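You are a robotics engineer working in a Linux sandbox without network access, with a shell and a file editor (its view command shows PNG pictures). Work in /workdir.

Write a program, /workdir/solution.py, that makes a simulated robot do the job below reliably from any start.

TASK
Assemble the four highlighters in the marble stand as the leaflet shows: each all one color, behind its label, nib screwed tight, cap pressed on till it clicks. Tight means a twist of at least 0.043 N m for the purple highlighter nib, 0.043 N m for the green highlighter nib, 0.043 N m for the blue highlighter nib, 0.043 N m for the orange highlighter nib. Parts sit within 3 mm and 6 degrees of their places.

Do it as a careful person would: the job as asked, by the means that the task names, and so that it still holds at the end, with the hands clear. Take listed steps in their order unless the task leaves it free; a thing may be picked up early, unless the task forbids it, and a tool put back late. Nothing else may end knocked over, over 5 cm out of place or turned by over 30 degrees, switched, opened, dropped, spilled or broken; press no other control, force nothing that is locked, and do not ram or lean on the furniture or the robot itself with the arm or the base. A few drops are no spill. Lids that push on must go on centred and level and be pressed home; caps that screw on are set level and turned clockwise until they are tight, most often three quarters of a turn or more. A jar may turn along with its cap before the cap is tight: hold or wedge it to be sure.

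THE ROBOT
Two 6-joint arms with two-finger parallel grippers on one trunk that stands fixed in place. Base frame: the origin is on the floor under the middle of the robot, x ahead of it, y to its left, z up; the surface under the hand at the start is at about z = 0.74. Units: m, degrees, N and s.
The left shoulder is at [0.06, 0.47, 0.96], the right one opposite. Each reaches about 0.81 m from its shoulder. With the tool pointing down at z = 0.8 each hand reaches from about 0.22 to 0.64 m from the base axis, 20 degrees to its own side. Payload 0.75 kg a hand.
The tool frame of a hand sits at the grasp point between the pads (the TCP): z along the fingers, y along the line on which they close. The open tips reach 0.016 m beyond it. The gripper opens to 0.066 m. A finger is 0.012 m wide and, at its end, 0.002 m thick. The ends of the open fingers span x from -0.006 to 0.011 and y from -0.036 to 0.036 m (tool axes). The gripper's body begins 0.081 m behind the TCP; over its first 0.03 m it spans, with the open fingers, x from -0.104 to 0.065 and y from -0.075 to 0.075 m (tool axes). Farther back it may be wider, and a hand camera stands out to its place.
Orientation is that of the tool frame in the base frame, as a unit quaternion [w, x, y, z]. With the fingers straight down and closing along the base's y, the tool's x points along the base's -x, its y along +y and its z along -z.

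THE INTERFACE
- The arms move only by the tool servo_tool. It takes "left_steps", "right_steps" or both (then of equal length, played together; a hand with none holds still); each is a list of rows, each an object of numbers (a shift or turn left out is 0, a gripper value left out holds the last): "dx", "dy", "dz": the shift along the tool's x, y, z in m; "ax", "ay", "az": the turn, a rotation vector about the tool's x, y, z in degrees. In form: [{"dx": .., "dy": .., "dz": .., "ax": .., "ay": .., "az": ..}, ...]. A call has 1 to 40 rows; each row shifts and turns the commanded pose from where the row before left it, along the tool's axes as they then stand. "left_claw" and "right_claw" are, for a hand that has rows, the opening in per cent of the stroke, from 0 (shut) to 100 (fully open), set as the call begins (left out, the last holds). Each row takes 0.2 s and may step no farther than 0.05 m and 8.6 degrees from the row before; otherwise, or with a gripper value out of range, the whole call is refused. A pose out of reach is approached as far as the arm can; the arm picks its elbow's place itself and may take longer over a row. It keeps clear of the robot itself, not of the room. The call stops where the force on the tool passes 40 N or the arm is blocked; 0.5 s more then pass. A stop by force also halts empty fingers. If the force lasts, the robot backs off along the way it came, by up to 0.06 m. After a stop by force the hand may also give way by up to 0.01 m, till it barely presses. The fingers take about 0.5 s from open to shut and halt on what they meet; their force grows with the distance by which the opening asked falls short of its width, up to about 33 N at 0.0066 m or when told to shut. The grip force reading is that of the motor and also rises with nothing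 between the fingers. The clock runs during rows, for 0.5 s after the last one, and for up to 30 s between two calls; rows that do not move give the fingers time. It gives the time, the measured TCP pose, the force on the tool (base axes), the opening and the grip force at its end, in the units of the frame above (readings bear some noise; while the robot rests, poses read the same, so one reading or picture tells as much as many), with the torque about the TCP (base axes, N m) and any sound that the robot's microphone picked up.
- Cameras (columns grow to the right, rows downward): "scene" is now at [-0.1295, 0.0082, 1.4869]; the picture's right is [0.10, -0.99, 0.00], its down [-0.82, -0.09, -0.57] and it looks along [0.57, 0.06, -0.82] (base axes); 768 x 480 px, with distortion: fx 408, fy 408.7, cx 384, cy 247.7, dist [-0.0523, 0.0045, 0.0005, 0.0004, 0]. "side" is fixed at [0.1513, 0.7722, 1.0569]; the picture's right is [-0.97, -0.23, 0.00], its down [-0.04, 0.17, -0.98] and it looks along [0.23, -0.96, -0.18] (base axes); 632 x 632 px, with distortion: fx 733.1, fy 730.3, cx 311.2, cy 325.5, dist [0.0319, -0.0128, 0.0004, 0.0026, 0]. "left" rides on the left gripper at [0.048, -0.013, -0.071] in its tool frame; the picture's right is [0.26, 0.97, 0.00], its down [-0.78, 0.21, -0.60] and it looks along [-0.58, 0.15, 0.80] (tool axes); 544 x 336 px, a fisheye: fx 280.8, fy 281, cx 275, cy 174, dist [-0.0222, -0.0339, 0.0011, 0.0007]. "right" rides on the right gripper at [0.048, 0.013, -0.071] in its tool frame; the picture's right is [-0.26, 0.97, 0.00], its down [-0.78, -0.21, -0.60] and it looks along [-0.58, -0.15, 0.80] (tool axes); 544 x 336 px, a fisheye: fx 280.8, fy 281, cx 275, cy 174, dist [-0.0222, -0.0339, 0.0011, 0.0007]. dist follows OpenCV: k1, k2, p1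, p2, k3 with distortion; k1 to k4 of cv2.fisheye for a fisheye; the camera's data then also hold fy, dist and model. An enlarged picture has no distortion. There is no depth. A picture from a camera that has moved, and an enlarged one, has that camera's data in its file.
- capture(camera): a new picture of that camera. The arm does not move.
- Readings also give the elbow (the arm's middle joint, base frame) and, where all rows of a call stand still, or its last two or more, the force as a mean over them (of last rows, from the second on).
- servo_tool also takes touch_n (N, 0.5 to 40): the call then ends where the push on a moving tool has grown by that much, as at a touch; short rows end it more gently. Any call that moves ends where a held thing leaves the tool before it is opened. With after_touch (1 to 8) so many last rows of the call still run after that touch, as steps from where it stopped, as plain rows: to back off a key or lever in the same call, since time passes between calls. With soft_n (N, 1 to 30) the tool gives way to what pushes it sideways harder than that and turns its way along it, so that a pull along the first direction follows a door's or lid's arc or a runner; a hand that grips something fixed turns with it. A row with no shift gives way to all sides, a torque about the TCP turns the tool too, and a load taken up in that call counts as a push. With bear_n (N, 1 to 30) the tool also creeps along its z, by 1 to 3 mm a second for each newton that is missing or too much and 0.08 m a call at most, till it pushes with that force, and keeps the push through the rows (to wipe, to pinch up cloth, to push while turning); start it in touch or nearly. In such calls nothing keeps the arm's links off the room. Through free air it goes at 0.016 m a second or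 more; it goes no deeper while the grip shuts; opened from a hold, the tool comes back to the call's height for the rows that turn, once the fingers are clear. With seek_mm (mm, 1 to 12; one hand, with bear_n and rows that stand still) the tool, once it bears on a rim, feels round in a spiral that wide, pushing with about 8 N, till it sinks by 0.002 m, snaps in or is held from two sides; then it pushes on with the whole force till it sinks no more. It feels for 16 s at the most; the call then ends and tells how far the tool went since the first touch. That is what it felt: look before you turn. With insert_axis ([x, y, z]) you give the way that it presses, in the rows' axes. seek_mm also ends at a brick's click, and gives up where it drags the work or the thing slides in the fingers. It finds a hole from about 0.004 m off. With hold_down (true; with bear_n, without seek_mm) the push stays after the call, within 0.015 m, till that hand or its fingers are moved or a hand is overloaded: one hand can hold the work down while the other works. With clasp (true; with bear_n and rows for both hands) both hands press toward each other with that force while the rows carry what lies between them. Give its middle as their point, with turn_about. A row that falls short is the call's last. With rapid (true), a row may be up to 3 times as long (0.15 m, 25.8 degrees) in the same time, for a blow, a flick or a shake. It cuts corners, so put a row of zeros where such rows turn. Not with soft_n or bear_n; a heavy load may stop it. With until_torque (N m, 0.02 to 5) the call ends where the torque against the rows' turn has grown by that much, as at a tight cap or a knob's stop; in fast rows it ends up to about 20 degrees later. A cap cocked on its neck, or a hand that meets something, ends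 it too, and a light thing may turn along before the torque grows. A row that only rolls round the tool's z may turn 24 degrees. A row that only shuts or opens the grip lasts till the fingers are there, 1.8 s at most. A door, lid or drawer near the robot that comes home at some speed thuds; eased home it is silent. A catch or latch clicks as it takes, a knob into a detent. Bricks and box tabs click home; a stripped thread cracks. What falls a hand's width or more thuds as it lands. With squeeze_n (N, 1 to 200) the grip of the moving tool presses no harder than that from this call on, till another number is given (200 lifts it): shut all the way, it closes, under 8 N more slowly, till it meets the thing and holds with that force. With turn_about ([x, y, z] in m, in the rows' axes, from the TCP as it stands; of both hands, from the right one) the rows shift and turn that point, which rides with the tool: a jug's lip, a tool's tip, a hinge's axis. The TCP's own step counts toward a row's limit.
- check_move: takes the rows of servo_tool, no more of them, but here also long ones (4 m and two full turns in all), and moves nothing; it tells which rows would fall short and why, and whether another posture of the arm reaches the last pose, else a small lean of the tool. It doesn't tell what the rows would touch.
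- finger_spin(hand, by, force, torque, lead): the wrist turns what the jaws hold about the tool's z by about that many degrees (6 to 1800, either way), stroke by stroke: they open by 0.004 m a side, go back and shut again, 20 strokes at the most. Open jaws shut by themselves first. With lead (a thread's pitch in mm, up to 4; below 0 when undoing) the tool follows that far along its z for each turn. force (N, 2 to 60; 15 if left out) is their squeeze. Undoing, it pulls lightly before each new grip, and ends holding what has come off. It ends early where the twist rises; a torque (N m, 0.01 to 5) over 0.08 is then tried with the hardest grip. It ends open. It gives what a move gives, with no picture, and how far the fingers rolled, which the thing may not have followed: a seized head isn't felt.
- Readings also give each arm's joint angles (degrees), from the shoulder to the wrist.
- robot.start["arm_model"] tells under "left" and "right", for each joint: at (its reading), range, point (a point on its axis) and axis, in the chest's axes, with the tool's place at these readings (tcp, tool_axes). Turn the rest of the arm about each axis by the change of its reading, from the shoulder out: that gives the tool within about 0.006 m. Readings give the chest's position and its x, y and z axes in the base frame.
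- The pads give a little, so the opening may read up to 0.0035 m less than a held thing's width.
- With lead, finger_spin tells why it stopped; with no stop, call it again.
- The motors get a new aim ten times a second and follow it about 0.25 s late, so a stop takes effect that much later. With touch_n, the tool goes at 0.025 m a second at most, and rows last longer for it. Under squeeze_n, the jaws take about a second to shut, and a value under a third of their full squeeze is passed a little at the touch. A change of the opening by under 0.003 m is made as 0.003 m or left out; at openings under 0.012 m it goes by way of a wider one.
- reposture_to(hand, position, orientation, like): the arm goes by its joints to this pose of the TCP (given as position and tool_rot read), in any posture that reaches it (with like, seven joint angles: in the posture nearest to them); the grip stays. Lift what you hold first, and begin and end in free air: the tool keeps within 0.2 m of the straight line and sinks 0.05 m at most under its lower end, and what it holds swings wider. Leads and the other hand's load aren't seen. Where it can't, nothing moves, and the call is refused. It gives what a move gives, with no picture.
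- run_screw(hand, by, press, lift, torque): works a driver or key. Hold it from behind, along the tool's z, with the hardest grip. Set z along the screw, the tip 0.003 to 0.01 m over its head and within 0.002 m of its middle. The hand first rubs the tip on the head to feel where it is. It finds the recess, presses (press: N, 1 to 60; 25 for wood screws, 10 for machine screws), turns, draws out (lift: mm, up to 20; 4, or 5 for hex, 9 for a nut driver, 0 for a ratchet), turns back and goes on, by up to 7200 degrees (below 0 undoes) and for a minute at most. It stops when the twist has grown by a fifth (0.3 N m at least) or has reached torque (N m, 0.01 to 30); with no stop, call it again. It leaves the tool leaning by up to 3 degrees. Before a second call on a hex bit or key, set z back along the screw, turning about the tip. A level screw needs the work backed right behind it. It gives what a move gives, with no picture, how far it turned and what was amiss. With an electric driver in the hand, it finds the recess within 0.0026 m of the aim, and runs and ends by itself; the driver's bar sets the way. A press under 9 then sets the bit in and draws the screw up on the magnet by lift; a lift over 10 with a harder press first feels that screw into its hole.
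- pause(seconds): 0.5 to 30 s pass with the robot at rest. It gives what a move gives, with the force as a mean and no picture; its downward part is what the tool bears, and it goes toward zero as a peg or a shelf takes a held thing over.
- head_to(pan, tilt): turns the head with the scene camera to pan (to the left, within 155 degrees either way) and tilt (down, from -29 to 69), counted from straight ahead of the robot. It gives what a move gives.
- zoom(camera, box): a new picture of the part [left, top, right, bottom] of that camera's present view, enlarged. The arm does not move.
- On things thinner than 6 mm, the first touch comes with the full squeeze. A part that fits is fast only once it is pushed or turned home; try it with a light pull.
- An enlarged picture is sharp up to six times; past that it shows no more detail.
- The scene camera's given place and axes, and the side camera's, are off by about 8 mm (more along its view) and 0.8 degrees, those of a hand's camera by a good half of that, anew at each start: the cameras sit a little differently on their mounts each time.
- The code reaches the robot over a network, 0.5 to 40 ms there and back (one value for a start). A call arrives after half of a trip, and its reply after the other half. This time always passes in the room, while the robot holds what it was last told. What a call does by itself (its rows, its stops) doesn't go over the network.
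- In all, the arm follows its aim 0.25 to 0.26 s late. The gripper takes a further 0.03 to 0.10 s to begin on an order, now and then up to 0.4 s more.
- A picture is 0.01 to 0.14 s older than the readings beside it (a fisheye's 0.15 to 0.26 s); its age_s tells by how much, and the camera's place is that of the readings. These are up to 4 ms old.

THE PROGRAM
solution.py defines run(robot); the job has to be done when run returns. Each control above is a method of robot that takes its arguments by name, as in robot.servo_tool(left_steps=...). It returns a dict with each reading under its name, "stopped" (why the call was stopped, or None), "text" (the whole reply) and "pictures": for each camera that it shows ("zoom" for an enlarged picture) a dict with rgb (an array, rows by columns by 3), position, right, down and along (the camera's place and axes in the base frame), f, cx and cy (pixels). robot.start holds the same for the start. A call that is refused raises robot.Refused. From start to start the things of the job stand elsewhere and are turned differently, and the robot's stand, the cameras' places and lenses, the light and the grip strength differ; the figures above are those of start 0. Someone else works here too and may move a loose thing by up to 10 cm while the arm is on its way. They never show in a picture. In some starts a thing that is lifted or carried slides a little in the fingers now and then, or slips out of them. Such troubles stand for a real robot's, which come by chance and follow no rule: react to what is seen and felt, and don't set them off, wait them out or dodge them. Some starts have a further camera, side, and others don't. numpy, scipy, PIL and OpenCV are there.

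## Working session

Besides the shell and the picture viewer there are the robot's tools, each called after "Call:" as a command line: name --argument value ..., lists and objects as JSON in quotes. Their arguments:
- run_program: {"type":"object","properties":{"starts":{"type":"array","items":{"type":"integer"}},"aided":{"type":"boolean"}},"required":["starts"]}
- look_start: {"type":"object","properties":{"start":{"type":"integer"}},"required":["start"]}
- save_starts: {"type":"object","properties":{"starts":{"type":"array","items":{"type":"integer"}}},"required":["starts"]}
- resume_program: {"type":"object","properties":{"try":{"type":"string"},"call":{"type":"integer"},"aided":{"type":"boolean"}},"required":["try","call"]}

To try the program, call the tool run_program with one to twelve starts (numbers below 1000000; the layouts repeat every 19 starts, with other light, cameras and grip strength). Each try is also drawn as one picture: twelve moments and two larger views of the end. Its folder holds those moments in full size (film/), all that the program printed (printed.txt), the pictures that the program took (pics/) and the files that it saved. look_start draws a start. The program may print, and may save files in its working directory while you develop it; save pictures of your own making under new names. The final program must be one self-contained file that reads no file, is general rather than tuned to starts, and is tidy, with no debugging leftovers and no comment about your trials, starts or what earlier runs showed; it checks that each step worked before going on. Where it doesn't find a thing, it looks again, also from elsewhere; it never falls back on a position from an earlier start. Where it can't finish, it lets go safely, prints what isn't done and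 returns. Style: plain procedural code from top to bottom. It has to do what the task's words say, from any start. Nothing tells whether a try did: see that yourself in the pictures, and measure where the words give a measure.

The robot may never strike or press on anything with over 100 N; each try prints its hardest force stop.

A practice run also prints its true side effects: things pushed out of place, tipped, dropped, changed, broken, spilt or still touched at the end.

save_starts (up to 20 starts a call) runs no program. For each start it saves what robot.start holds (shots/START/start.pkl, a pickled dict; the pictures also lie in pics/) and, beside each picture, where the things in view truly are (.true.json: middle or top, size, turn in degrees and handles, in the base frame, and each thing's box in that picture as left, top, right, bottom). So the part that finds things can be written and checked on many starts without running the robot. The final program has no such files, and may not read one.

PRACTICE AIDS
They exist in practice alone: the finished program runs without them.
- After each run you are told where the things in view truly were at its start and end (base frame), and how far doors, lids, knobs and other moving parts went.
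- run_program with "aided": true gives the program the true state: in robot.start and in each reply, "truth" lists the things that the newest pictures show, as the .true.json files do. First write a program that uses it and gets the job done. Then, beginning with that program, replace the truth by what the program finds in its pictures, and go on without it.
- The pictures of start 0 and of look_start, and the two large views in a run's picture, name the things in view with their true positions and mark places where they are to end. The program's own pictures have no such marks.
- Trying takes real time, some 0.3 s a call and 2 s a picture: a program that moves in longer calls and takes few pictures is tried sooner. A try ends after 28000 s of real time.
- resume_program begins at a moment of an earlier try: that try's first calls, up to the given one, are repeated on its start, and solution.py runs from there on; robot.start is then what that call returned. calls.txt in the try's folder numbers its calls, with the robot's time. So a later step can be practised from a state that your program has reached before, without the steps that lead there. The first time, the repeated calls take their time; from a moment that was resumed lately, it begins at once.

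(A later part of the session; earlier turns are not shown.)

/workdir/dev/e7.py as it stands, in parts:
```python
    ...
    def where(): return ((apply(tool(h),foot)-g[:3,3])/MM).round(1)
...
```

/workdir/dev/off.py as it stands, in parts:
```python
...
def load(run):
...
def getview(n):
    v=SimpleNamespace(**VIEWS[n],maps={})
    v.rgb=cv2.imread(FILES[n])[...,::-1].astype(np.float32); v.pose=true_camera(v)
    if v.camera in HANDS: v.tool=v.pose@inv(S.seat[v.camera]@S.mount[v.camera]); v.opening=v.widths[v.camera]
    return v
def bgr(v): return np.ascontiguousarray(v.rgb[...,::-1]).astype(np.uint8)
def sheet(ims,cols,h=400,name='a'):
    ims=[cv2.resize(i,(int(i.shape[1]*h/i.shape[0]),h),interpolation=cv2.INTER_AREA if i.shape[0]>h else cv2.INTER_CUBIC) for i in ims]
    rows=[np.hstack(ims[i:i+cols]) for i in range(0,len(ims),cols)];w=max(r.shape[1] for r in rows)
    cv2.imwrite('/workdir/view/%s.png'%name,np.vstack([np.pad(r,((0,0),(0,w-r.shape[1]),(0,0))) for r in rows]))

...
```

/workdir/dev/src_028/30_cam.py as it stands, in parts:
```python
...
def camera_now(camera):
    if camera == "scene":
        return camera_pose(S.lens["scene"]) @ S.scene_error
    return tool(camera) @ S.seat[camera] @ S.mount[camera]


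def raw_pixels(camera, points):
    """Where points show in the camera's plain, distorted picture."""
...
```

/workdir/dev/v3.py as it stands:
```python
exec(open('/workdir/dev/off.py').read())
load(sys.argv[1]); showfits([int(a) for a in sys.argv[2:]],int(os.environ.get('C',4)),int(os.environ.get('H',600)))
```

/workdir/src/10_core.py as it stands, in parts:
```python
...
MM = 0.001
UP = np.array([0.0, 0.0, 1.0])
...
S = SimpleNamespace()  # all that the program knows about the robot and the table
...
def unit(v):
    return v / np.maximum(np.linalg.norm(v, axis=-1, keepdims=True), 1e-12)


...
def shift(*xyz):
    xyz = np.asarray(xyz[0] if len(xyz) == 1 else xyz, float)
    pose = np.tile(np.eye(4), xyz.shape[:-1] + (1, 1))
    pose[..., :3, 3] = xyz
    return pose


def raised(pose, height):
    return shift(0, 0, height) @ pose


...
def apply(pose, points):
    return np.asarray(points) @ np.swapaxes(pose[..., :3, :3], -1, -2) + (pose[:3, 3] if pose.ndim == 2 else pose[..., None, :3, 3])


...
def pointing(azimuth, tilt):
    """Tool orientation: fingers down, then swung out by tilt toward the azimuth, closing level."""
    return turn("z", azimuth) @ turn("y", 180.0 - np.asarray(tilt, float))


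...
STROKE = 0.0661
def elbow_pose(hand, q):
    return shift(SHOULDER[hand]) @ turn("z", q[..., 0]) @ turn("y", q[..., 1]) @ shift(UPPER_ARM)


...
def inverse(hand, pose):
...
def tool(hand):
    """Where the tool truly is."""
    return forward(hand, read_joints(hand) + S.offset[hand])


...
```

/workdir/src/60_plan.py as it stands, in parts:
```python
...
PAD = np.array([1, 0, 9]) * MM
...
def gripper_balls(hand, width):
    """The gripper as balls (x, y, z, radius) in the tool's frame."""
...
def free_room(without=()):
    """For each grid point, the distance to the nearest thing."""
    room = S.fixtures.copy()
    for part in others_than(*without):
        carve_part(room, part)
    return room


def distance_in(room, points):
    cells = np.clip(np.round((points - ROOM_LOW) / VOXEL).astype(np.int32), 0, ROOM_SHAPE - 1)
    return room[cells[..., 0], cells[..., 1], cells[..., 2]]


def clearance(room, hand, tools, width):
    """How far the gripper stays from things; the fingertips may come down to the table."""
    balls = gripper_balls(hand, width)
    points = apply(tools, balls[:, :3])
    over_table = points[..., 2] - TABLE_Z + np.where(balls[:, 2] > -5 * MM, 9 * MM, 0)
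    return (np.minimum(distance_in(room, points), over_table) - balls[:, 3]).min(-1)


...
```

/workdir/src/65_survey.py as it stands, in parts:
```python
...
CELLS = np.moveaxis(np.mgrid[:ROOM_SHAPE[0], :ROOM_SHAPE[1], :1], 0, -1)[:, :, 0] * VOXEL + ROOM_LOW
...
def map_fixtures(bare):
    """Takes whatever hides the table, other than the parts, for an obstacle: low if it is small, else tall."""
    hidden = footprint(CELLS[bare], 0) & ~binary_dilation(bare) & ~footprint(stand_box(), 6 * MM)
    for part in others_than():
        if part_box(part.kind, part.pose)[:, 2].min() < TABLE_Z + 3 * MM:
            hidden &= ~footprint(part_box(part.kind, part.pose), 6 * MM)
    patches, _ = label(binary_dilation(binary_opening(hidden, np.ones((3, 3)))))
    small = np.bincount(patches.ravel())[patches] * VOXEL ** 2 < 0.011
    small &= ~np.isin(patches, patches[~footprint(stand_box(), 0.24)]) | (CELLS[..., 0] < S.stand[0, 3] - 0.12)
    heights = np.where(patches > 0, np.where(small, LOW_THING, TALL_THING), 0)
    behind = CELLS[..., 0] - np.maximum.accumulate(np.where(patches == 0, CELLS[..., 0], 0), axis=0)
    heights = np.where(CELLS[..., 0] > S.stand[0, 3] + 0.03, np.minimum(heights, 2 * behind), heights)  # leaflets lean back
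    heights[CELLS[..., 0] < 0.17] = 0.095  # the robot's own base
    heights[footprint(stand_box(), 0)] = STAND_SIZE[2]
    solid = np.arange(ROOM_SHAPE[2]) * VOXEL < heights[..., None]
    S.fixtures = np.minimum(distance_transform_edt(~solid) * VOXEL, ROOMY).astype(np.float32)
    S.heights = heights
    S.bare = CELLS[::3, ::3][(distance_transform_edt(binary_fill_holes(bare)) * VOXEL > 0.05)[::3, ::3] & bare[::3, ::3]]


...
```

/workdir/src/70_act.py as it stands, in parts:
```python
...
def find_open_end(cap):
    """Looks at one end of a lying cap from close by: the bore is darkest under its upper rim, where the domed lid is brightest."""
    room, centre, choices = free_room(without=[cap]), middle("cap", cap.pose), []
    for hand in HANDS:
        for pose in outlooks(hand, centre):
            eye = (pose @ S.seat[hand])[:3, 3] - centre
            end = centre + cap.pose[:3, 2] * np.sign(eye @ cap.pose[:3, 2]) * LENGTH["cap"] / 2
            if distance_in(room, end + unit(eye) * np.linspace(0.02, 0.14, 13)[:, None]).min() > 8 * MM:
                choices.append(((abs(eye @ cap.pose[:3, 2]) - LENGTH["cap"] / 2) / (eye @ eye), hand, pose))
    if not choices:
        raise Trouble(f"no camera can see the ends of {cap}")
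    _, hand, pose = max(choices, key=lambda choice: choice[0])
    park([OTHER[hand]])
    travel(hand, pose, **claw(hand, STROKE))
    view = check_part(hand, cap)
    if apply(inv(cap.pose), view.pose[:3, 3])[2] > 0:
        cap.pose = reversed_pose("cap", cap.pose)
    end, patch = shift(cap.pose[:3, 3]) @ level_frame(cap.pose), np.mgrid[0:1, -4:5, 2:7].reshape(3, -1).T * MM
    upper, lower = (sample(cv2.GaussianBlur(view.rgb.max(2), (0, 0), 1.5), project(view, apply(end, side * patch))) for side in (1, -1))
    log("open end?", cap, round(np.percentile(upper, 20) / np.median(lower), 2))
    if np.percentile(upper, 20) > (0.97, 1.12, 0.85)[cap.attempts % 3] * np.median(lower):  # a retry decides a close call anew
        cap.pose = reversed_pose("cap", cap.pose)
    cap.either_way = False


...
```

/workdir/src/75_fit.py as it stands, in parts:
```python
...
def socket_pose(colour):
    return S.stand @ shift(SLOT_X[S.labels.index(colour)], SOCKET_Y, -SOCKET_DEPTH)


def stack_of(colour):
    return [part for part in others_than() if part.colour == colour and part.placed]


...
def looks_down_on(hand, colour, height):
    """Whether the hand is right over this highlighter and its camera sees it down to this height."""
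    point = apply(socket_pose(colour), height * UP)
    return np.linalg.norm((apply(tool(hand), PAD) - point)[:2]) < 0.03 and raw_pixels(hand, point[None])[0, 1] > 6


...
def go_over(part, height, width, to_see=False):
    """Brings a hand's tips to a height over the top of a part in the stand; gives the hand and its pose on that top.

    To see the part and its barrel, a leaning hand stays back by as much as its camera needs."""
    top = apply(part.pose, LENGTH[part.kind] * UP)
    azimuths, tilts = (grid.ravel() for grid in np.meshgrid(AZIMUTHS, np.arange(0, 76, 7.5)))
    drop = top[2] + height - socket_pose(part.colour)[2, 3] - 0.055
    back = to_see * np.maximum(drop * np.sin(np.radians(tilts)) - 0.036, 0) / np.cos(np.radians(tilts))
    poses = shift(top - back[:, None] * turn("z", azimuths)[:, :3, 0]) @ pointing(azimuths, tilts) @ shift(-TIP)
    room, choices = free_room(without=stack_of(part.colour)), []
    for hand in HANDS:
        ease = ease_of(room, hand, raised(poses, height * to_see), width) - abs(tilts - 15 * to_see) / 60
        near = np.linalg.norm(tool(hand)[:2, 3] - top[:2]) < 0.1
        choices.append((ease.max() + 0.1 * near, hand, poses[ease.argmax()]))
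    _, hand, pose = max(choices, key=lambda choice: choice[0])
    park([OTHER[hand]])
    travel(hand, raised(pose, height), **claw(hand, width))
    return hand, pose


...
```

```bash
cd /workdir; cat runs/$(ls runs | tail -1)/log.txt | cut -c1-500; cat > /tmp/a.py <<'E'
exec(open('/workdir/dev/off.py').read())
load(sorted(os.listdir('/workdir/runs'))[-1])
balls=gripper_balls('right',STROKE)
from collections import Counter
print(Counter(r[6] for r in TR['probe']))
for az,tilt,y,z,i,x,why,sh in TR['probe']:
    if 'body' in why and i>0:
        T=shift(x+min(sh,0.007),y,z)@pointing(az,tilt); P=apply(T,balls[:,:3]); j=np.argmin(P[:,0]-balls[:,3])
        print(az,tilt,y,z,'x',round(x,3),sh,'rear ball',(balls[j]/MM).round(),P[j].round(3),'rear x',round(P[j,0]-balls[j,3],3),'elbow',elbow_pose('right',inverse('right',T))[:3,3].round(2))
E
python3 /tmp/a.py
```

```text
[63 110s] real time 48
Counter({"the arm would meet the robot's body": 114, 'every row is in reach': 29, 'joint 6 at its end (1 is at the shoulder)': 12, 'joint 4, 6 at its end (1 is at the shoulder)': 2, 'joint 2 at its end (1 is at the shoulder)': 1, 'the arm is stretched': 1, 'joint 4 at its end (1 is at the shoulder)': 1})
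0 0 -0.4 0.76 x 0.233 0.005 rear ball [ 54.  14. -80.  13.] [ 0.184 -0.386  0.84 ] rear x 0.171 elbow [ 0.16 -0.43  1.25]
0 0 -0.4 0.8 x 0.198 0.004 rear ball [ 54.  14. -80.  13.] [ 0.148 -0.386  0.88 ] rear x 0.135 elbow [ 0.08 -0.46  1.27]
0 0 -0.4 0.85 x 0.184 0.004 rear ball [ 54.  14. -80.  13.] [ 0.134 -0.386  0.93 ] rear x 0.121 elbow [-0.   -0.5   1.26]
0 0 -0.4 0.92 x 0.156 0.004 rear ball [ 54.  14. -80.  13.] [ 0.106 -0.386  1.   ] rear x 0.093 elbow [-0.07 -0.56  1.22]
0 0 -0.3 0.76 x 0.233 0.005 rear ball [ 54.  14. -80.  13.] [ 0.184 -0.286  0.84 ] rear x 0.171 elbow [ 0.15 -0.38  1.24]
0 0 -0.3 0.8 x 0.191 0.006 rear ball [ 54.  14. -80.  13.] [ 0.143 -0.286  0.88 ] rear x 0.13 elbow [ 0.1  -0.42  1.26]
0 0 -0.3 0.85 x 0.177 0.01 rear ball [ 54.  14. -80.  13.] [ 0.13  -0.286  0.93 ] rear x 0.117 elbow [ 0.06 -0.47  1.27]
0 0 -0.15 0.76 x 0.233 0.004 rear ball [ 54.  14. -80.  13.] [ 0.183 -0.136  0.84 ] rear x 0.17 elbow [ 0.15 -0.31  1.2 ]
0 0 -0.15 0.8 x 0.191 0.006 rear ball [ 54.  14. -80.  13.] [ 0.143 -0.136  0.88 ] rear x 0.13 elbow [ 0.12 -0.33  1.23]
0 0 -0.15 0.85 x 0.184 0.004 rear ball [ 54.  14. -80.  13.] [ 0.134 -0.136  0.93 ] rear x 0.121 elbow [ 0.1  -0.36  1.24]
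0 0 0.0 0.76 x 0.226 0.01 rear ball [ 54.  14. -80.  13.] [0.179 0.014 0.84 ] rear x 0.166 elbow [ 0.15 -0.23  1.13]
0 0 0.0 0.8 x 0.191 0.006 rear ball [ 54.  14. -80.  13.] [0.143 0.014 0.88 ] rear x 0.13 elbow [ 0.13 -0.25  1.16]
0 0 0.0 0.85 x 0.184 0.003 rear ball [ 54.  14. -80.  13.] [0.133 0.014 0.93 ] rear x 0.12 elbow [ 0.12 -0.26  1.18]
180 0 -0.4 0.76 x 0.268 0.007 rear ball [ -80.   -8. -108.   24.] [ 0.195 -0.392  0.868] rear x 0.171 elbow [ 0.18 -0.43  1.24]
180 0 -0.4 0.8 x 0.247 0.008 rear ball [ -80.   -8. -108.   24.] [ 0.174 -0.392  0.908] rear x 0.15 elbow [ 0.11 -0.45  1.26]
180 0 -0.4 0.85 x 0.191 0.007 rear ball [ -80.   -8. -108.   24.] [ 0.118 -0.392  0.958] rear x 0.094 elbow [ 0.01 -0.5   1.26]
180 0 -0.4 0.92 x 0.149 0.005 rear ball [ -80.   -8. -108.   24.] [ 0.074 -0.392  1.028] rear x 0.05 elbow [-0.07 -0.57  1.22]
180 0 -0.3 0.76 x 0.198 0.007 rear ball [ -80.   -8. -108.   24.] [ 0.125 -0.292  0.868] rear x 0.101 elbow [ 0.14 -0.38  1.24]
180 0 -0.3 0.8 x 0.191 0.008 rear ball [ -80.   -8. -108.   24.] [ 0.118 -0.292  0.908] rear x 0.094 elbow [ 0.1  -0.42  1.26]
180 0 -0.3 0.85 x 0.177 0.004 rear ball [ -80.   -8. -108.   24.] [ 0.101 -0.292  0.958] rear x 0.077 elbow [ 0.06 -0.47  1.27]
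180 0 -0.15 0.76 x 0.198 0.007 rear ball [ -80.   -8. -108.   24.] [ 0.125 -0.142  0.868] rear x 0.101 elbow [ 0.13 -0.31  1.21]
180 0 -0.15 0.8 x 0.191 0.008 rear ball [ -80.   -8. -108.   24.] [ 0.118 -0.142  0.908] rear x 0.094 elbow [ 0.12 -0.33  1.23]
180 0 -0.15 0.85 x 0.177 0.004 rear ball [ -80.   -8. -108.   24.] [ 0.101 -0.142  0.958] rear x 0.077 elbow [ 0.1  -0.36  1.24]
180 0 0.0 0.76 x 0.198 0.007 rear ball [ -80.   -8. -108.   24.] [0.125 0.008 0.868] rear x 0.101 elbow [ 0.13 -0.23  1.14]
180 0 0.0 0.8 x 0.191 0.008 rear ball [ -80.   -8. -108.   24.] [0.118 0.008 0.908] rear x 0.094 elbow [ 0.13 -0.25  1.16]
180 0 0.0 0.85 x 0.177 0.004 rear ball [ -80.   -8. -108.   24.] [0.101 0.008 0.958] rear x 0.077 elbow [ 0.11 -0.26  1.18]
90 0 -0.4 0.76 x 0.247 0.006 rear ball [  0.  58. -86.  17.] [ 0.195 -0.4    0.846] rear x 0.178 elbow [ 0.17 -0.43  1.24]
90 0 -0.4 0.8 x 0.226 0.009 rear ball [  0.  58. -86.  17.] [ 0.175 -0.4    0.886] rear x 0.158 elbow [ 0.1  -0.45  1.26]
90 0 -0.4 0.85 x 0.212 0.004 rear ball [  0.  58. -86.  17.] [ 0.158 -0.4    0.936] rear x 0.141 elbow [ 0.02 -0.49  1.26]
90 0 -0.4 0.92 x 0.17 0.005 rear ball [  0.  58. -86.  17.] [ 0.117 -0.4    1.006] rear x 0.1 elbow [-0.06 -0.55  1.23]
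90 0 -0.3 0.76 x 0.247 0.006 rear ball [  0.  58. -86.  17.] [ 0.195 -0.3    0.846] rear x 0.178 elbow [ 0.16 -0.38  1.23]
90 0 -0.3 0.8 x 0.226 0.008 rear ball [  0.  58. -86.  17.] [ 0.175 -0.3    0.886] rear x 0.158 elbow [ 0.12 -0.41  1.25]
90 0 -0.3 0.85 x 0.205 0.009 rear ball [  0.  58. -86.  17.] [ 0.154 -0.3    0.936] rear x 0.137 elbow [ 0.07 -0.46  1.27]
90 0 -0.15 0.76 x 0.247 0.006 rear ball [  0.  58. -86.  17.] [ 0.195 -0.15   0.846] rear x 0.178 elbow [ 0.16 -0.31  1.2 ]
90 0 -0.15 0.8 x 0.226 0.008 rear ball [  0.  58. -86.  17.] [ 0.175 -0.15   0.886] rear x 0.158 elbow [ 0.14 -0.33  1.22]
90 0 -0.15 0.85 x 0.205 0.009 rear ball [  0.  58. -86.  17.] [ 0.154 -0.15   0.936] rear x 0.137 elbow [ 0.11 -0.36  1.24]
90 0 0.0 0.76 x 0.247 0.006 rear ball [  0.  58. -86.  17.] [ 0.195 -0.     0.846] rear x 0.178 elbow [ 0.16 -0.23  1.12]
90 0 0.0 0.8 x 0.226 0.008 rear ball [  0.  58. -86.  17.] [ 0.175 -0.     0.886] rear x 0.158 elbow [ 0.14 -0.24  1.15]
90 0 0.0 0.85 x 0.205 0.008 rear ball [  0.  58. -86.  17.] [ 0.154 -0.     0.936] rear x 0.137 elbow [ 0.13 -0.26  1.17]
180 -20 -0.4 0.76 x 0.317 0.01 rear ball [ -80.   -8. -108.   24.] [ 0.212 -0.392  0.834] rear x 0.188 elbow [ 0.18 -0.43  1.24]
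180 -20 -0.4 0.8 x 0.303 0.007 rear ball [ -80.   -8. -108.   24.] [ 0.198 -0.392  0.874] rear x 0.174 elbow [ 0.12 -0.45  1.26]
180 -20 -0.4 0.85 x 0.268 0.006 rear ball [ -80.   -8. -108.   24.] [ 0.162 -0.392  0.924] rear x 0.138 elbow [ 0.03 -0.49  1.26]
180 -20 -0.4 0.92 x 0.163 0.008 rear ball [ -80.   -8. -108.   24.] [ 0.058 -0.392  0.994] rear x 0.034 elbow [-0.05 -0.65  1.18]
180 -20 -0.3 0.76 x 0.317 0.01 rear ball [ -80.   -8. -108.   24.] [ 0.212 -0.292  0.834] rear x 0.188 elbow [ 0.17 -0.37  1.23]
180 -20 -0.3 0.8 x 0.212 0.006 rear ball [ -80.   -8. -108.   24.] [ 0.106 -0.292  0.874] rear x 0.082 elbow [ 0.09 -0.41  1.26]
180 -20 -0.3 0.85 x 0.17 0.006 rear ball [ -80.   -8. -108.   24.] [ 0.064 -0.292  0.924] rear x 0.04 elbow [ 0.05 -0.49  1.27]
180 -20 -0.15 0.76 x 0.317 0.01 rear ball [ -80.   -8. -108.   24.] [ 0.212 -0.142  0.834] rear x 0.188 elbow [ 0.16 -0.3   1.19]
180 -20 -0.15 0.8 x 0.212 0.006 rear ball [ -80.   -8. -108.   24.] [ 0.106 -0.142  0.874] rear x 0.082 elbow [ 0.1  -0.33  1.23]
180 -20 -0.15 0.85 x 0.17 0.007 rear ball [ -80.   -8. -108.   24.] [ 0.065 -0.142  0.924] rear x 0.041 elbow [ 0.08 -0.36  1.25]
180 -20 0.0 0.76 x 0.317 0.01 rear ball [ -80.   -8. -108.   24.] [0.212 0.008 0.834] rear x 0.188 elbow [ 0.16 -0.23  1.12]
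180 -20 0.0 0.8 x 0.212 0.006 rear ball [ -80.   -8. -108.   24.] [0.106 0.008 0.874] rear x 0.082 elbow [ 0.1  -0.24  1.16]
180 -20 0.0 0.85 x 0.17 0.007 rear ball [ -80.   -8. -108.   24.] [0.065 0.008 0.924] rear x 0.041 elbow [ 0.08 -0.26  1.18]
180 -37.5 -0.4 0.76 x 0.331 0.009 rear ball [   0.    0. -190.   38.] [ 0.222 -0.4    0.911] rear x 0.184 elbow [ 0.21 -0.4   1.22]
180 -37.5 -0.4 0.8 x 0.331 0.009 rear ball [   0.    0. -190.   38.] [ 0.222 -0.4    0.951] rear x 0.184 elbow [ 0.15 -0.43  1.25]
180 -37.5 -0.4 0.85 x 0.317 0.007 rear ball [   0.    0. -190.   38.] [ 0.208 -0.4    1.001] rear x 0.17 elbow [ 0.06 -0.47  1.27]
180 -37.5 -0.4 0.92 x 0.247 0.006 rear ball [   0.    0. -190.   38.] [ 0.137 -0.4    1.071] rear x 0.099 elbow [-0.06 -0.59  1.22]
180 -37.5 -0.3 0.76 x 0.331 0.009 rear ball [   0.    0. -190.   38.] [ 0.222 -0.3    0.911] rear x 0.184 elbow [ 0.18 -0.34  1.21]
180 -37.5 -0.3 0.8 x 0.331 0.009 rear ball [   0.    0. -190.   38.] [ 0.222 -0.3    0.951] rear x 0.184 elbow [ 0.14 -0.38  1.24]
180 -37.5 -0.3 0.85 x 0.163 0.01 rear ball [   0.    0. -190.   38.] [ 0.054 -0.3    1.001] rear x 0.016 elbow [ 0.06 -0.45  1.27]
180 -37.5 -0.15 0.76 x 0.331 0.009 rear ball [   0.    0. -190.   38.] [ 0.222 -0.15   0.911] rear x 0.184 elbow [ 0.15 -0.28  1.18]
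180 -37.5 -0.15 0.8 x 0.331 0.01 rear ball [   0.    0. -190.   38.] [ 0.222 -0.15   0.951] rear x 0.184 elbow [ 0.14 -0.3   1.2 ]
180 -37.5 -0.15 0.85 x 0.163 0.01 rear ball [   0.    0. -190.   38.] [ 0.054 -0.15   1.001] rear x 0.016 elbow [ 0.06 -0.34  1.24]
180 -37.5 0.0 0.76 x 0.331 0.009 rear ball [   0.    0. -190.   38.] [0.222 0.    0.911] rear x 0.184 elbow [ 0.14 -0.22  1.11]
180 -37.5 0.0 0.8 x 0.331 0.009 rear ball [   0.    0. -190.   38.] [0.222 0.    0.951] rear x 0.184 elbow [ 0.14 -0.23  1.13]
180 -37.5 0.0 0.85 x 0.163 0.01 rear ball [   0.    0. -190.   38.] [0.054 0.    1.001] rear x 0.016 elbow [ 0.05 -0.25  1.17]
140 -37.5 -0.4 0.76 x 0.31 0.005 rear ball [ -80.    8. -108.   24.] [ 0.211 -0.323  0.797] rear x 0.187 elbow [ 0.19 -0.36  1.21]
140 -37.5 -0.4 0.8 x 0.31 0.005 rear ball [ -80.    8. -108.   24.] [ 0.211 -0.323  0.837] rear x 0.187 elbow [ 0.15 -0.39  1.24]
140 -37.5 -0.4 0.85 x 0.24 0.004 rear ball [ -80.    8. -108.   24.] [ 0.14  -0.323  0.887] rear x 0.116 elbow [ 0.07 -0.45  1.27]
140 -37.5 -0.4 0.92 x 0.163 0.007 rear ball [ -80.    8. -108.   24.] [ 0.066 -0.323  0.957] rear x 0.042 elbow [ 0.05 -0.57  1.25]
140 -37.5 -0.3 0.76 x 0.31 0.005 rear ball [ -80.    8. -108.   24.] [ 0.211 -0.223  0.797] rear x 0.187 elbow [ 0.16 -0.31  1.2 ]
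140 -37.5 -0.3 0.8 x 0.31 0.005 rear ball [ -80.    8. -108.   24.] [ 0.211 -0.223  0.837] rear x 0.187 elbow [ 0.14 -0.34  1.22]
140 -37.5 -0.3 0.85 x 0.191 0.006 rear ball [ -80.    8. -108.   24.] [ 0.093 -0.223  0.887] rear x 0.069 elbow [ 0.07 -0.39  1.25]
140 -37.5 -0.15 0.76 x 0.31 0.005 rear ball [ -80.    8. -108.   24.] [ 0.211 -0.073  0.797] rear x 0.187 elbow [ 0.15 -0.25  1.15]
140 -37.5 -0.15 0.8 x 0.31 0.005 rear ball [ -80.    8. -108.   24.] [ 0.211 -0.073  0.837] rear x 0.187 elbow [ 0.14 -0.27  1.17]
140 -37.5 -0.15 0.85 x 0.191 0.006 rear ball [ -80.    8. -108.   24.] [ 0.093 -0.073  0.887] rear x 0.069 elbow [ 0.08 -0.29  1.21]
140 -37.5 0.0 0.8 x 0.31 0.005 rear ball [ -80.    8. -108.   24.] [0.211 0.077 0.837] rear x 0.187 elbow [ 0.14 -0.19  1.06]
140 -37.5 0.0 0.85 x 0.191 0.006 rear ball [ -80.    8. -108.   24.] [0.093 0.077 0.887] rear x 0.069 elbow [ 0.08 -0.2   1.11]
0 20 -0.4 0.76 x 0.261 0.007 rear ball [   0.    0. -190.   38.] [ 0.203 -0.4    0.939] rear x 0.165 elbow [ 0.16 -0.42  1.24]
0 20 -0.4 0.8 x 0.226 0.009 rear ball [   0.    0. -190.   38.] [ 0.168 -0.4    0.979] rear x 0.13 elbow [ 0.07 -0.46  1.27]
0 20 -0.4 0.85 x 0.198 0.008 rear ball [   0.    0. -190.   38.] [ 0.14  -0.4    1.029] rear x 0.102 elbow [-0.02 -0.55  1.24]
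0 20 -0.4 0.92 x 0.163 0.007 rear ball [   0.    0. -190.   38.] [ 0.105 -0.4    1.099] rear x 0.067 elbow [-0.05 -0.65  1.18]
0 20 -0.3 0.76 x 0.261 0.007 rear ball [   0.    0. -190.   38.] [ 0.203 -0.3    0.939] rear x 0.165 elbow [ 0.14 -0.37  1.24]
0 20 -0.3 0.8 x 0.212 0.008 rear ball [   0.    0. -190.   38.] [ 0.154 -0.3    0.979] rear x 0.116 elbow [ 0.09 -0.41  1.26]
0 20 -0.3 0.85 x 0.177 0.006 rear ball [   0.    0. -190.   38.] [ 0.118 -0.3    1.029] rear x 0.08 elbow [ 0.05 -0.49  1.27]
0 20 -0.15 0.76 x 0.261 0.007 rear ball [   0.    0. -190.   38.] [ 0.203 -0.15   0.939] rear x 0.165 elbow [ 0.14 -0.3   1.2 ]
0 20 -0.15 0.8 x 0.212 0.007 rear ball [   0.    0. -190.   38.] [ 0.154 -0.15   0.979] rear x 0.116 elbow [ 0.1  -0.33  1.23]
0 20 -0.15 0.85 x 0.177 0.006 rear ball [   0.    0. -190.   38.] [ 0.118 -0.15   1.029] rear x 0.08 elbow [ 0.08 -0.36  1.25]
0 20 0.0 0.76 x 0.261 0.008 rear ball [   0.    0. -190.   38.] [0.203 0.    0.939] rear x 0.165 elbow [ 0.13 -0.23  1.13]
0 20 0.0 0.8 x 0.212 0.008 rear ball [   0.    0. -190.   38.] [0.154 0.    0.979] rear x 0.116 elbow [ 0.1  -0.24  1.16]
0 20 0.0 0.85 x 0.177 0.006 rear ball [   0.    0. -190.   38.] [0.118 0.    1.029] rear x 0.08 elbow [ 0.08 -0.26  1.18]
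0 45 -0.4 0.85 x 0.254 0.008 rear ball [   0.    0. -190.   38.] [ 0.127 -0.4    0.984] rear x 0.089 elbow [ 0.04 -0.49  1.26]
0 45 -0.4 0.92 x 0.198 0.01 rear ball [   0.    0. -190.   38.] [ 0.071 -0.4    1.054] rear x 0.033 elbow [ 0.05 -0.67  1.19]
0 45 -0.3 0.8 x 0.275 0.007 rear ball [   0.    0. -190.   38.] [ 0.148 -0.3    0.934] rear x 0.11 elbow [ 0.12 -0.35  1.24]
0 45 -0.3 0.85 x 0.17 0.004 rear ball [   0.    0. -190.   38.] [ 0.04  -0.3    0.984] rear x 0.002 elbow [ 0.05 -0.43  1.26]
0 45 -0.15 0.76 x 0.303 0.007 rear ball [   0.    0. -190.   38.] [ 0.176 -0.15   0.894] rear x 0.138 elbow [ 0.13 -0.26  1.18]
0 45 -0.15 0.8 x 0.275 0.007 rear ball [   0.    0. -190.   38.] [ 0.148 -0.15   0.934] rear x 0.11 elbow [ 0.11 -0.29  1.2 ]
0 45 -0.15 0.85 x 0.17 0.004 rear ball [   0.    0. -190.   38.] [ 0.04  -0.15   0.984] rear x 0.002 elbow [ 0.05 -0.33  1.23]
0 45 0.0 0.76 x 0.296 0.009 rear ball [   0.    0. -190.   38.] [0.169 0.    0.894] rear x 0.131 elbow [ 0.12 -0.21  1.11]
0 45 0.0 0.8 x 0.275 0.007 rear ball [   0.    0. -190.   38.] [0.148 0.    0.934] rear x 0.11 elbow [ 0.1  -0.22  1.14]
0 45 0.0 0.85 x 0.17 0.005 rear ball [   0.    0. -190.   38.] [0.041 0.    0.984] rear x 0.003 elbow [ 0.05 -0.24  1.17]
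45 45 -0.4 0.85 x 0.247 0.009 rear ball [   0.    0. -190.   38.] [ 0.159 -0.495  0.984] rear x 0.121 elbow [ 0.04 -0.46  1.26]
45 45 -0.4 0.92 x 0.205 0.004 rear ball [   0.    0. -190.   38.] [ 0.114 -0.495  1.054] rear x 0.076 elbow [-0.13 -0.35  1.17]
45 45 -0.15 0.85 x 0.198 0.004 rear ball [   0.    0. -190.   38.] [ 0.107 -0.245  0.984] rear x 0.069 elbow [ 0.08 -0.39  1.25]
45 45 0.0 0.76 x 0.282 0.006 rear ball [   0.    0. -190.   38.] [ 0.193 -0.095  0.894] rear x 0.155 elbow [ 0.14 -0.25  1.16]
45 45 0.0 0.8 x 0.261 0.007 rear ball [   0.    0. -190.   38.] [ 0.173 -0.095  0.934] rear x 0.135 elbow [ 0.12 -0.27  1.18]
45 45 0.0 0.85 x 0.191 0.01 rear ball [   0.    0. -190.   38.] [ 0.103 -0.095  0.984] rear x 0.065 elbow [ 0.08 -0.3   1.21]
0 70 -0.4 0.92 x 0.303 0.005 rear ball [   0.    0. -190.   38.] [ 0.129 -0.4    0.985] rear x 0.091 elbow [ 0.04 -0.49  1.26]
0 70 -0.15 0.8 x 0.352 0.005 rear ball [   0.    0. -190.   38.] [ 0.178 -0.15   0.865] rear x 0.14 elbow [ 0.14 -0.24  1.15]
0 70 -0.15 0.85 x 0.275 0.008 rear ball [   0.    0. -190.   38.] [ 0.103 -0.15   0.915] rear x 0.065 elbow [ 0.08 -0.27  1.19]
0 70 0.0 0.8 x 0.359 0.007 rear ball [   0.    0. -190.   38.] [0.187 0.    0.865] rear x 0.149 elbow [ 0.13 -0.2   1.09]
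0 70 0.0 0.85 x 0.275 0.008 rear ball [   0.    0. -190.   38.] [0.103 0.    0.915] rear x 0.065 elbow [ 0.08 -0.21  1.13]
```

```bash
cd /workdir; python3 - <<'E'
s=open('src/65_survey.py').read()
s=s.replace("    heights[CELLS[..., 0] < 0.17] = 0.095  # the robot's own base\n","    base = CELLS[..., 0] < 0.192  # the robot's own base, higher under its shoulders, and the room that it keeps round them\n    heights[base] = np.where(abs(CELLS[base][:, 1]) > 0.37, 0.16, 0.10)\n")
open('src/65_survey.py','w').write(s)
E
C=3 H=380 python3 dev/v3.py 032_start47 950 ; cp view/a.png view/b.png; C=3 H=380 python3 dev/v3.py 032_start52 708; python3 -c "
import cv2,numpy as np
cv2.imwrite('view/a.png',np.hstack([cv2.imread('view/b.png'),cv2.imread('view/a.png')]))"; grep -E "found|CHECKP" runs/032_start40/log.txt | head -18 | cut -c1-120; grep -n "zoom" runs/032_start40/calls.txt | sed -n '22,31p'
```

```text
[63 109s] found the purple barrel 1.77 0.89 [0.4777 0.2262 0.7818] True
[63 109s] found the green barrel 1.69 0.86 [0.3417 0.1618 0.7816] True
[63 109s] found the blue barrel 1.66 0.91 [0.343  0.2457 0.7823] True
[63 109s] found the orange barrel 1.76 0.97 [0.3004 0.1112 0.7819] True
[63 109s] found the purple cartridge 1.02 0.59 [0.3434 0.003  0.781 ] True
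[63 109s] found the green cartridge 0.89 0.47 [ 0.3465 -0.081   0.7811] True
[63 109s] found the blue cartridge 1.1 0.61 [0.3427 0.045  0.7809] True
[63 109s] found the orange cartridge 1.12 0.63 [0.4069 0.5542 0.7444] False
[63 109s] found the purple nib 1.59 0.9 [ 0.4065 -0.1447  0.747 ] False
[63 109s] found the green nib 1.54 0.83 [ 0.5283 -0.1442  0.759 ] True
[63 109s] found the blue nib 1.63 0.91 [ 0.4823 -0.1047  0.7474] False
[63 109s] found the orange nib 1.61 0.81 [ 0.3999 -0.207   0.7589] True
[63 109s] found the purple cap 1.68 0.91 [ 0.5548 -0.2322  0.7631] True
[63 109s] found the green cap 1.64 0.8 [ 0.3404 -0.2258  0.7632] True
[63 109s] found the blue cap 1.62 0.78 [ 0.4523 -0.2505  0.7633] True
[63 109s] found the orange cap 1.7 0.84 [ 0.5023 -0.2078  0.7631] True
[63 109s] CHECKPOINT survey 63
[85 153s] CHECKPOINT orange_barrel 85
48:48 85.3 s zoom
50:50 90.0 s zoom
51:51 91.6 s zoom
52:52 91.7 s zoom
53:53 91.7 s zoom
55:55 95.1 s zoom
57:57 97.2 s zoom
60:60 103.5 s zoom
62:62 105.6 s zoom
65:65 134.5 s zoom
```

View /workdir/view/a.png

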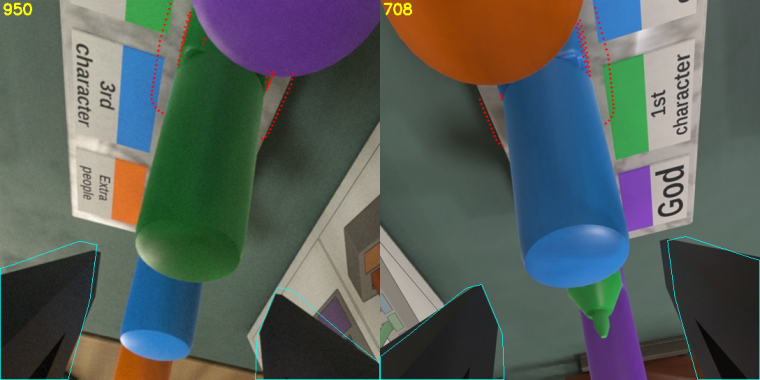

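```bash
cd /workdir; python3 - <<'E'
s=open('src/60_plan.py').read()
s=s.replace('''def clearance(room''','''def in_the_open(room, point, eyes):
    """For each place of a camera, whether nothing stands between it and the point."""
    return distance_in(room, point + unit(eyes - point)[..., None, :] * np.linspace(0.02, 0.14, 25)[:, None]).min(-1) > 6 * MM


def clearance(room''')
open('src/60_plan.py','w').write(s)
s=open('src/70_act.py').read()
s=s.replace('''            if distance_in(room, end + unit(eye) * np.linspace(0.02, 0.14, 13)[:, None]).min() > 8 * MM:''','''            if in_the_open(room, end, centre + eye):''')
open('src/70_act.py','w').write(s)
s=open('src/75_fit.py').read()
s=s.replace('''    return np.linalg.norm((apply(tool(hand), PAD) - point)[:2]) < 0.03 and raw_pixels(hand, point[None])[0, 1] > 6
''','''    return (np.linalg.norm((apply(tool(hand), PAD) - point)[:2]) < 0.03 and raw_pixels(hand, point[None])[0, 1] > 6
            and in_the_open(free_room(without=stack_of(colour)), point, camera_now(hand)[:3, 3]))
''')
s=s.replace('''    drop = top[2] + height - socket_pose(part.colour)[2, 3] - 0.055
    back = to_see * np.maximum(drop * np.sin''','''    low = apply(socket_pose(part.colour), 0.055 * UP)
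    back = to_see * np.maximum((top[2] + height - low[2]) * np.sin''')
s=s.replace('''        near = np.linalg.norm(tool(hand)[:2, 3] - top[:2]) < 0.1
''','''        ease -= to_see * 0.5 * ~in_the_open(room, low, (raised(poses, height) @ S.seat[hand])[:, :3, 3])
        near = np.linalg.norm(tool(hand)[:2, 3] - top[:2]) < 0.1
''')
open('src/75_fit.py','w').write(s)
E
for r in runs/03[12]*; do echo -n "$r "; awk '/CHECKPOINT/{exit} /found.*cartridge/{printf "%s/%s ", $7,$8}' $r/log.txt; echo; done; cat > /tmp/a.py <<'E'
exec(open('/workdir/dev/off.py').read())
load('032_start40')
sheet([bgr(getview(n)) for n in (52,53,55,57,60,62)],3,420)
E
python3 /tmp/a.py
```

```text
runs/031_start38 1.41/0.82 1.22/0.8 1.31/0.83 1.25/0.81 
runs/031_start42 1.17/0.72 1.01/0.57 1.16/0.74 1.21/0.7 
runs/031_start43 1.35/0.68 1.47/0.71 1.28/0.62 1.49/0.74 
runs/031_start44 1.33/0.79 1.06/0.73 1.26/0.78 1.24/0.77 
runs/031_start46 1.31/0.84 1.24/0.69 1.13/0.8 1.24/0.81 
runs/031_start48 1.15/0.62 1.13/0.69 1.08/0.69 1.2/0.75 
runs/031_start51 1.55/0.72 1.18/0.69 1.33/0.72 1.44/0.76 
runs/031_start53 1.24/0.64 1.23/0.66 1.4/0.71 1.13/0.69 
runs/032_start40 1.02/0.59 0.89/0.47 1.1/0.61 1.12/0.63 
runs/032_start41 1.41/0.78 1.33/0.73 1.37/0.81 1.34/0.79 
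runs/032_start47 1.13/0.63 1.21/0.73 1.26/0.67 1.35/0.81 
runs/032_start49 1.07/0.66 0.97/0.6 1.28/0.68 1.33/0.71 
runs/032_start50 1.39/0.75 1.33/0.75 1.29/0.79 1.38/0.78 
runs/032_start52 0.97/0.55 0.91/0.5 1.02/0.69 0.99/0.56 
runs/032_start54 1.31/0.66 1.08/0.55 1.19/0.66 1.25/0.68 
runs/032_start55 1.41/0.72 1.31/0.74 1.45/0.75 1.42/0.82 
runs/032_start56 1.38/0.62 1.23/0.65 1.44/0.64 1.4/0.73 
```

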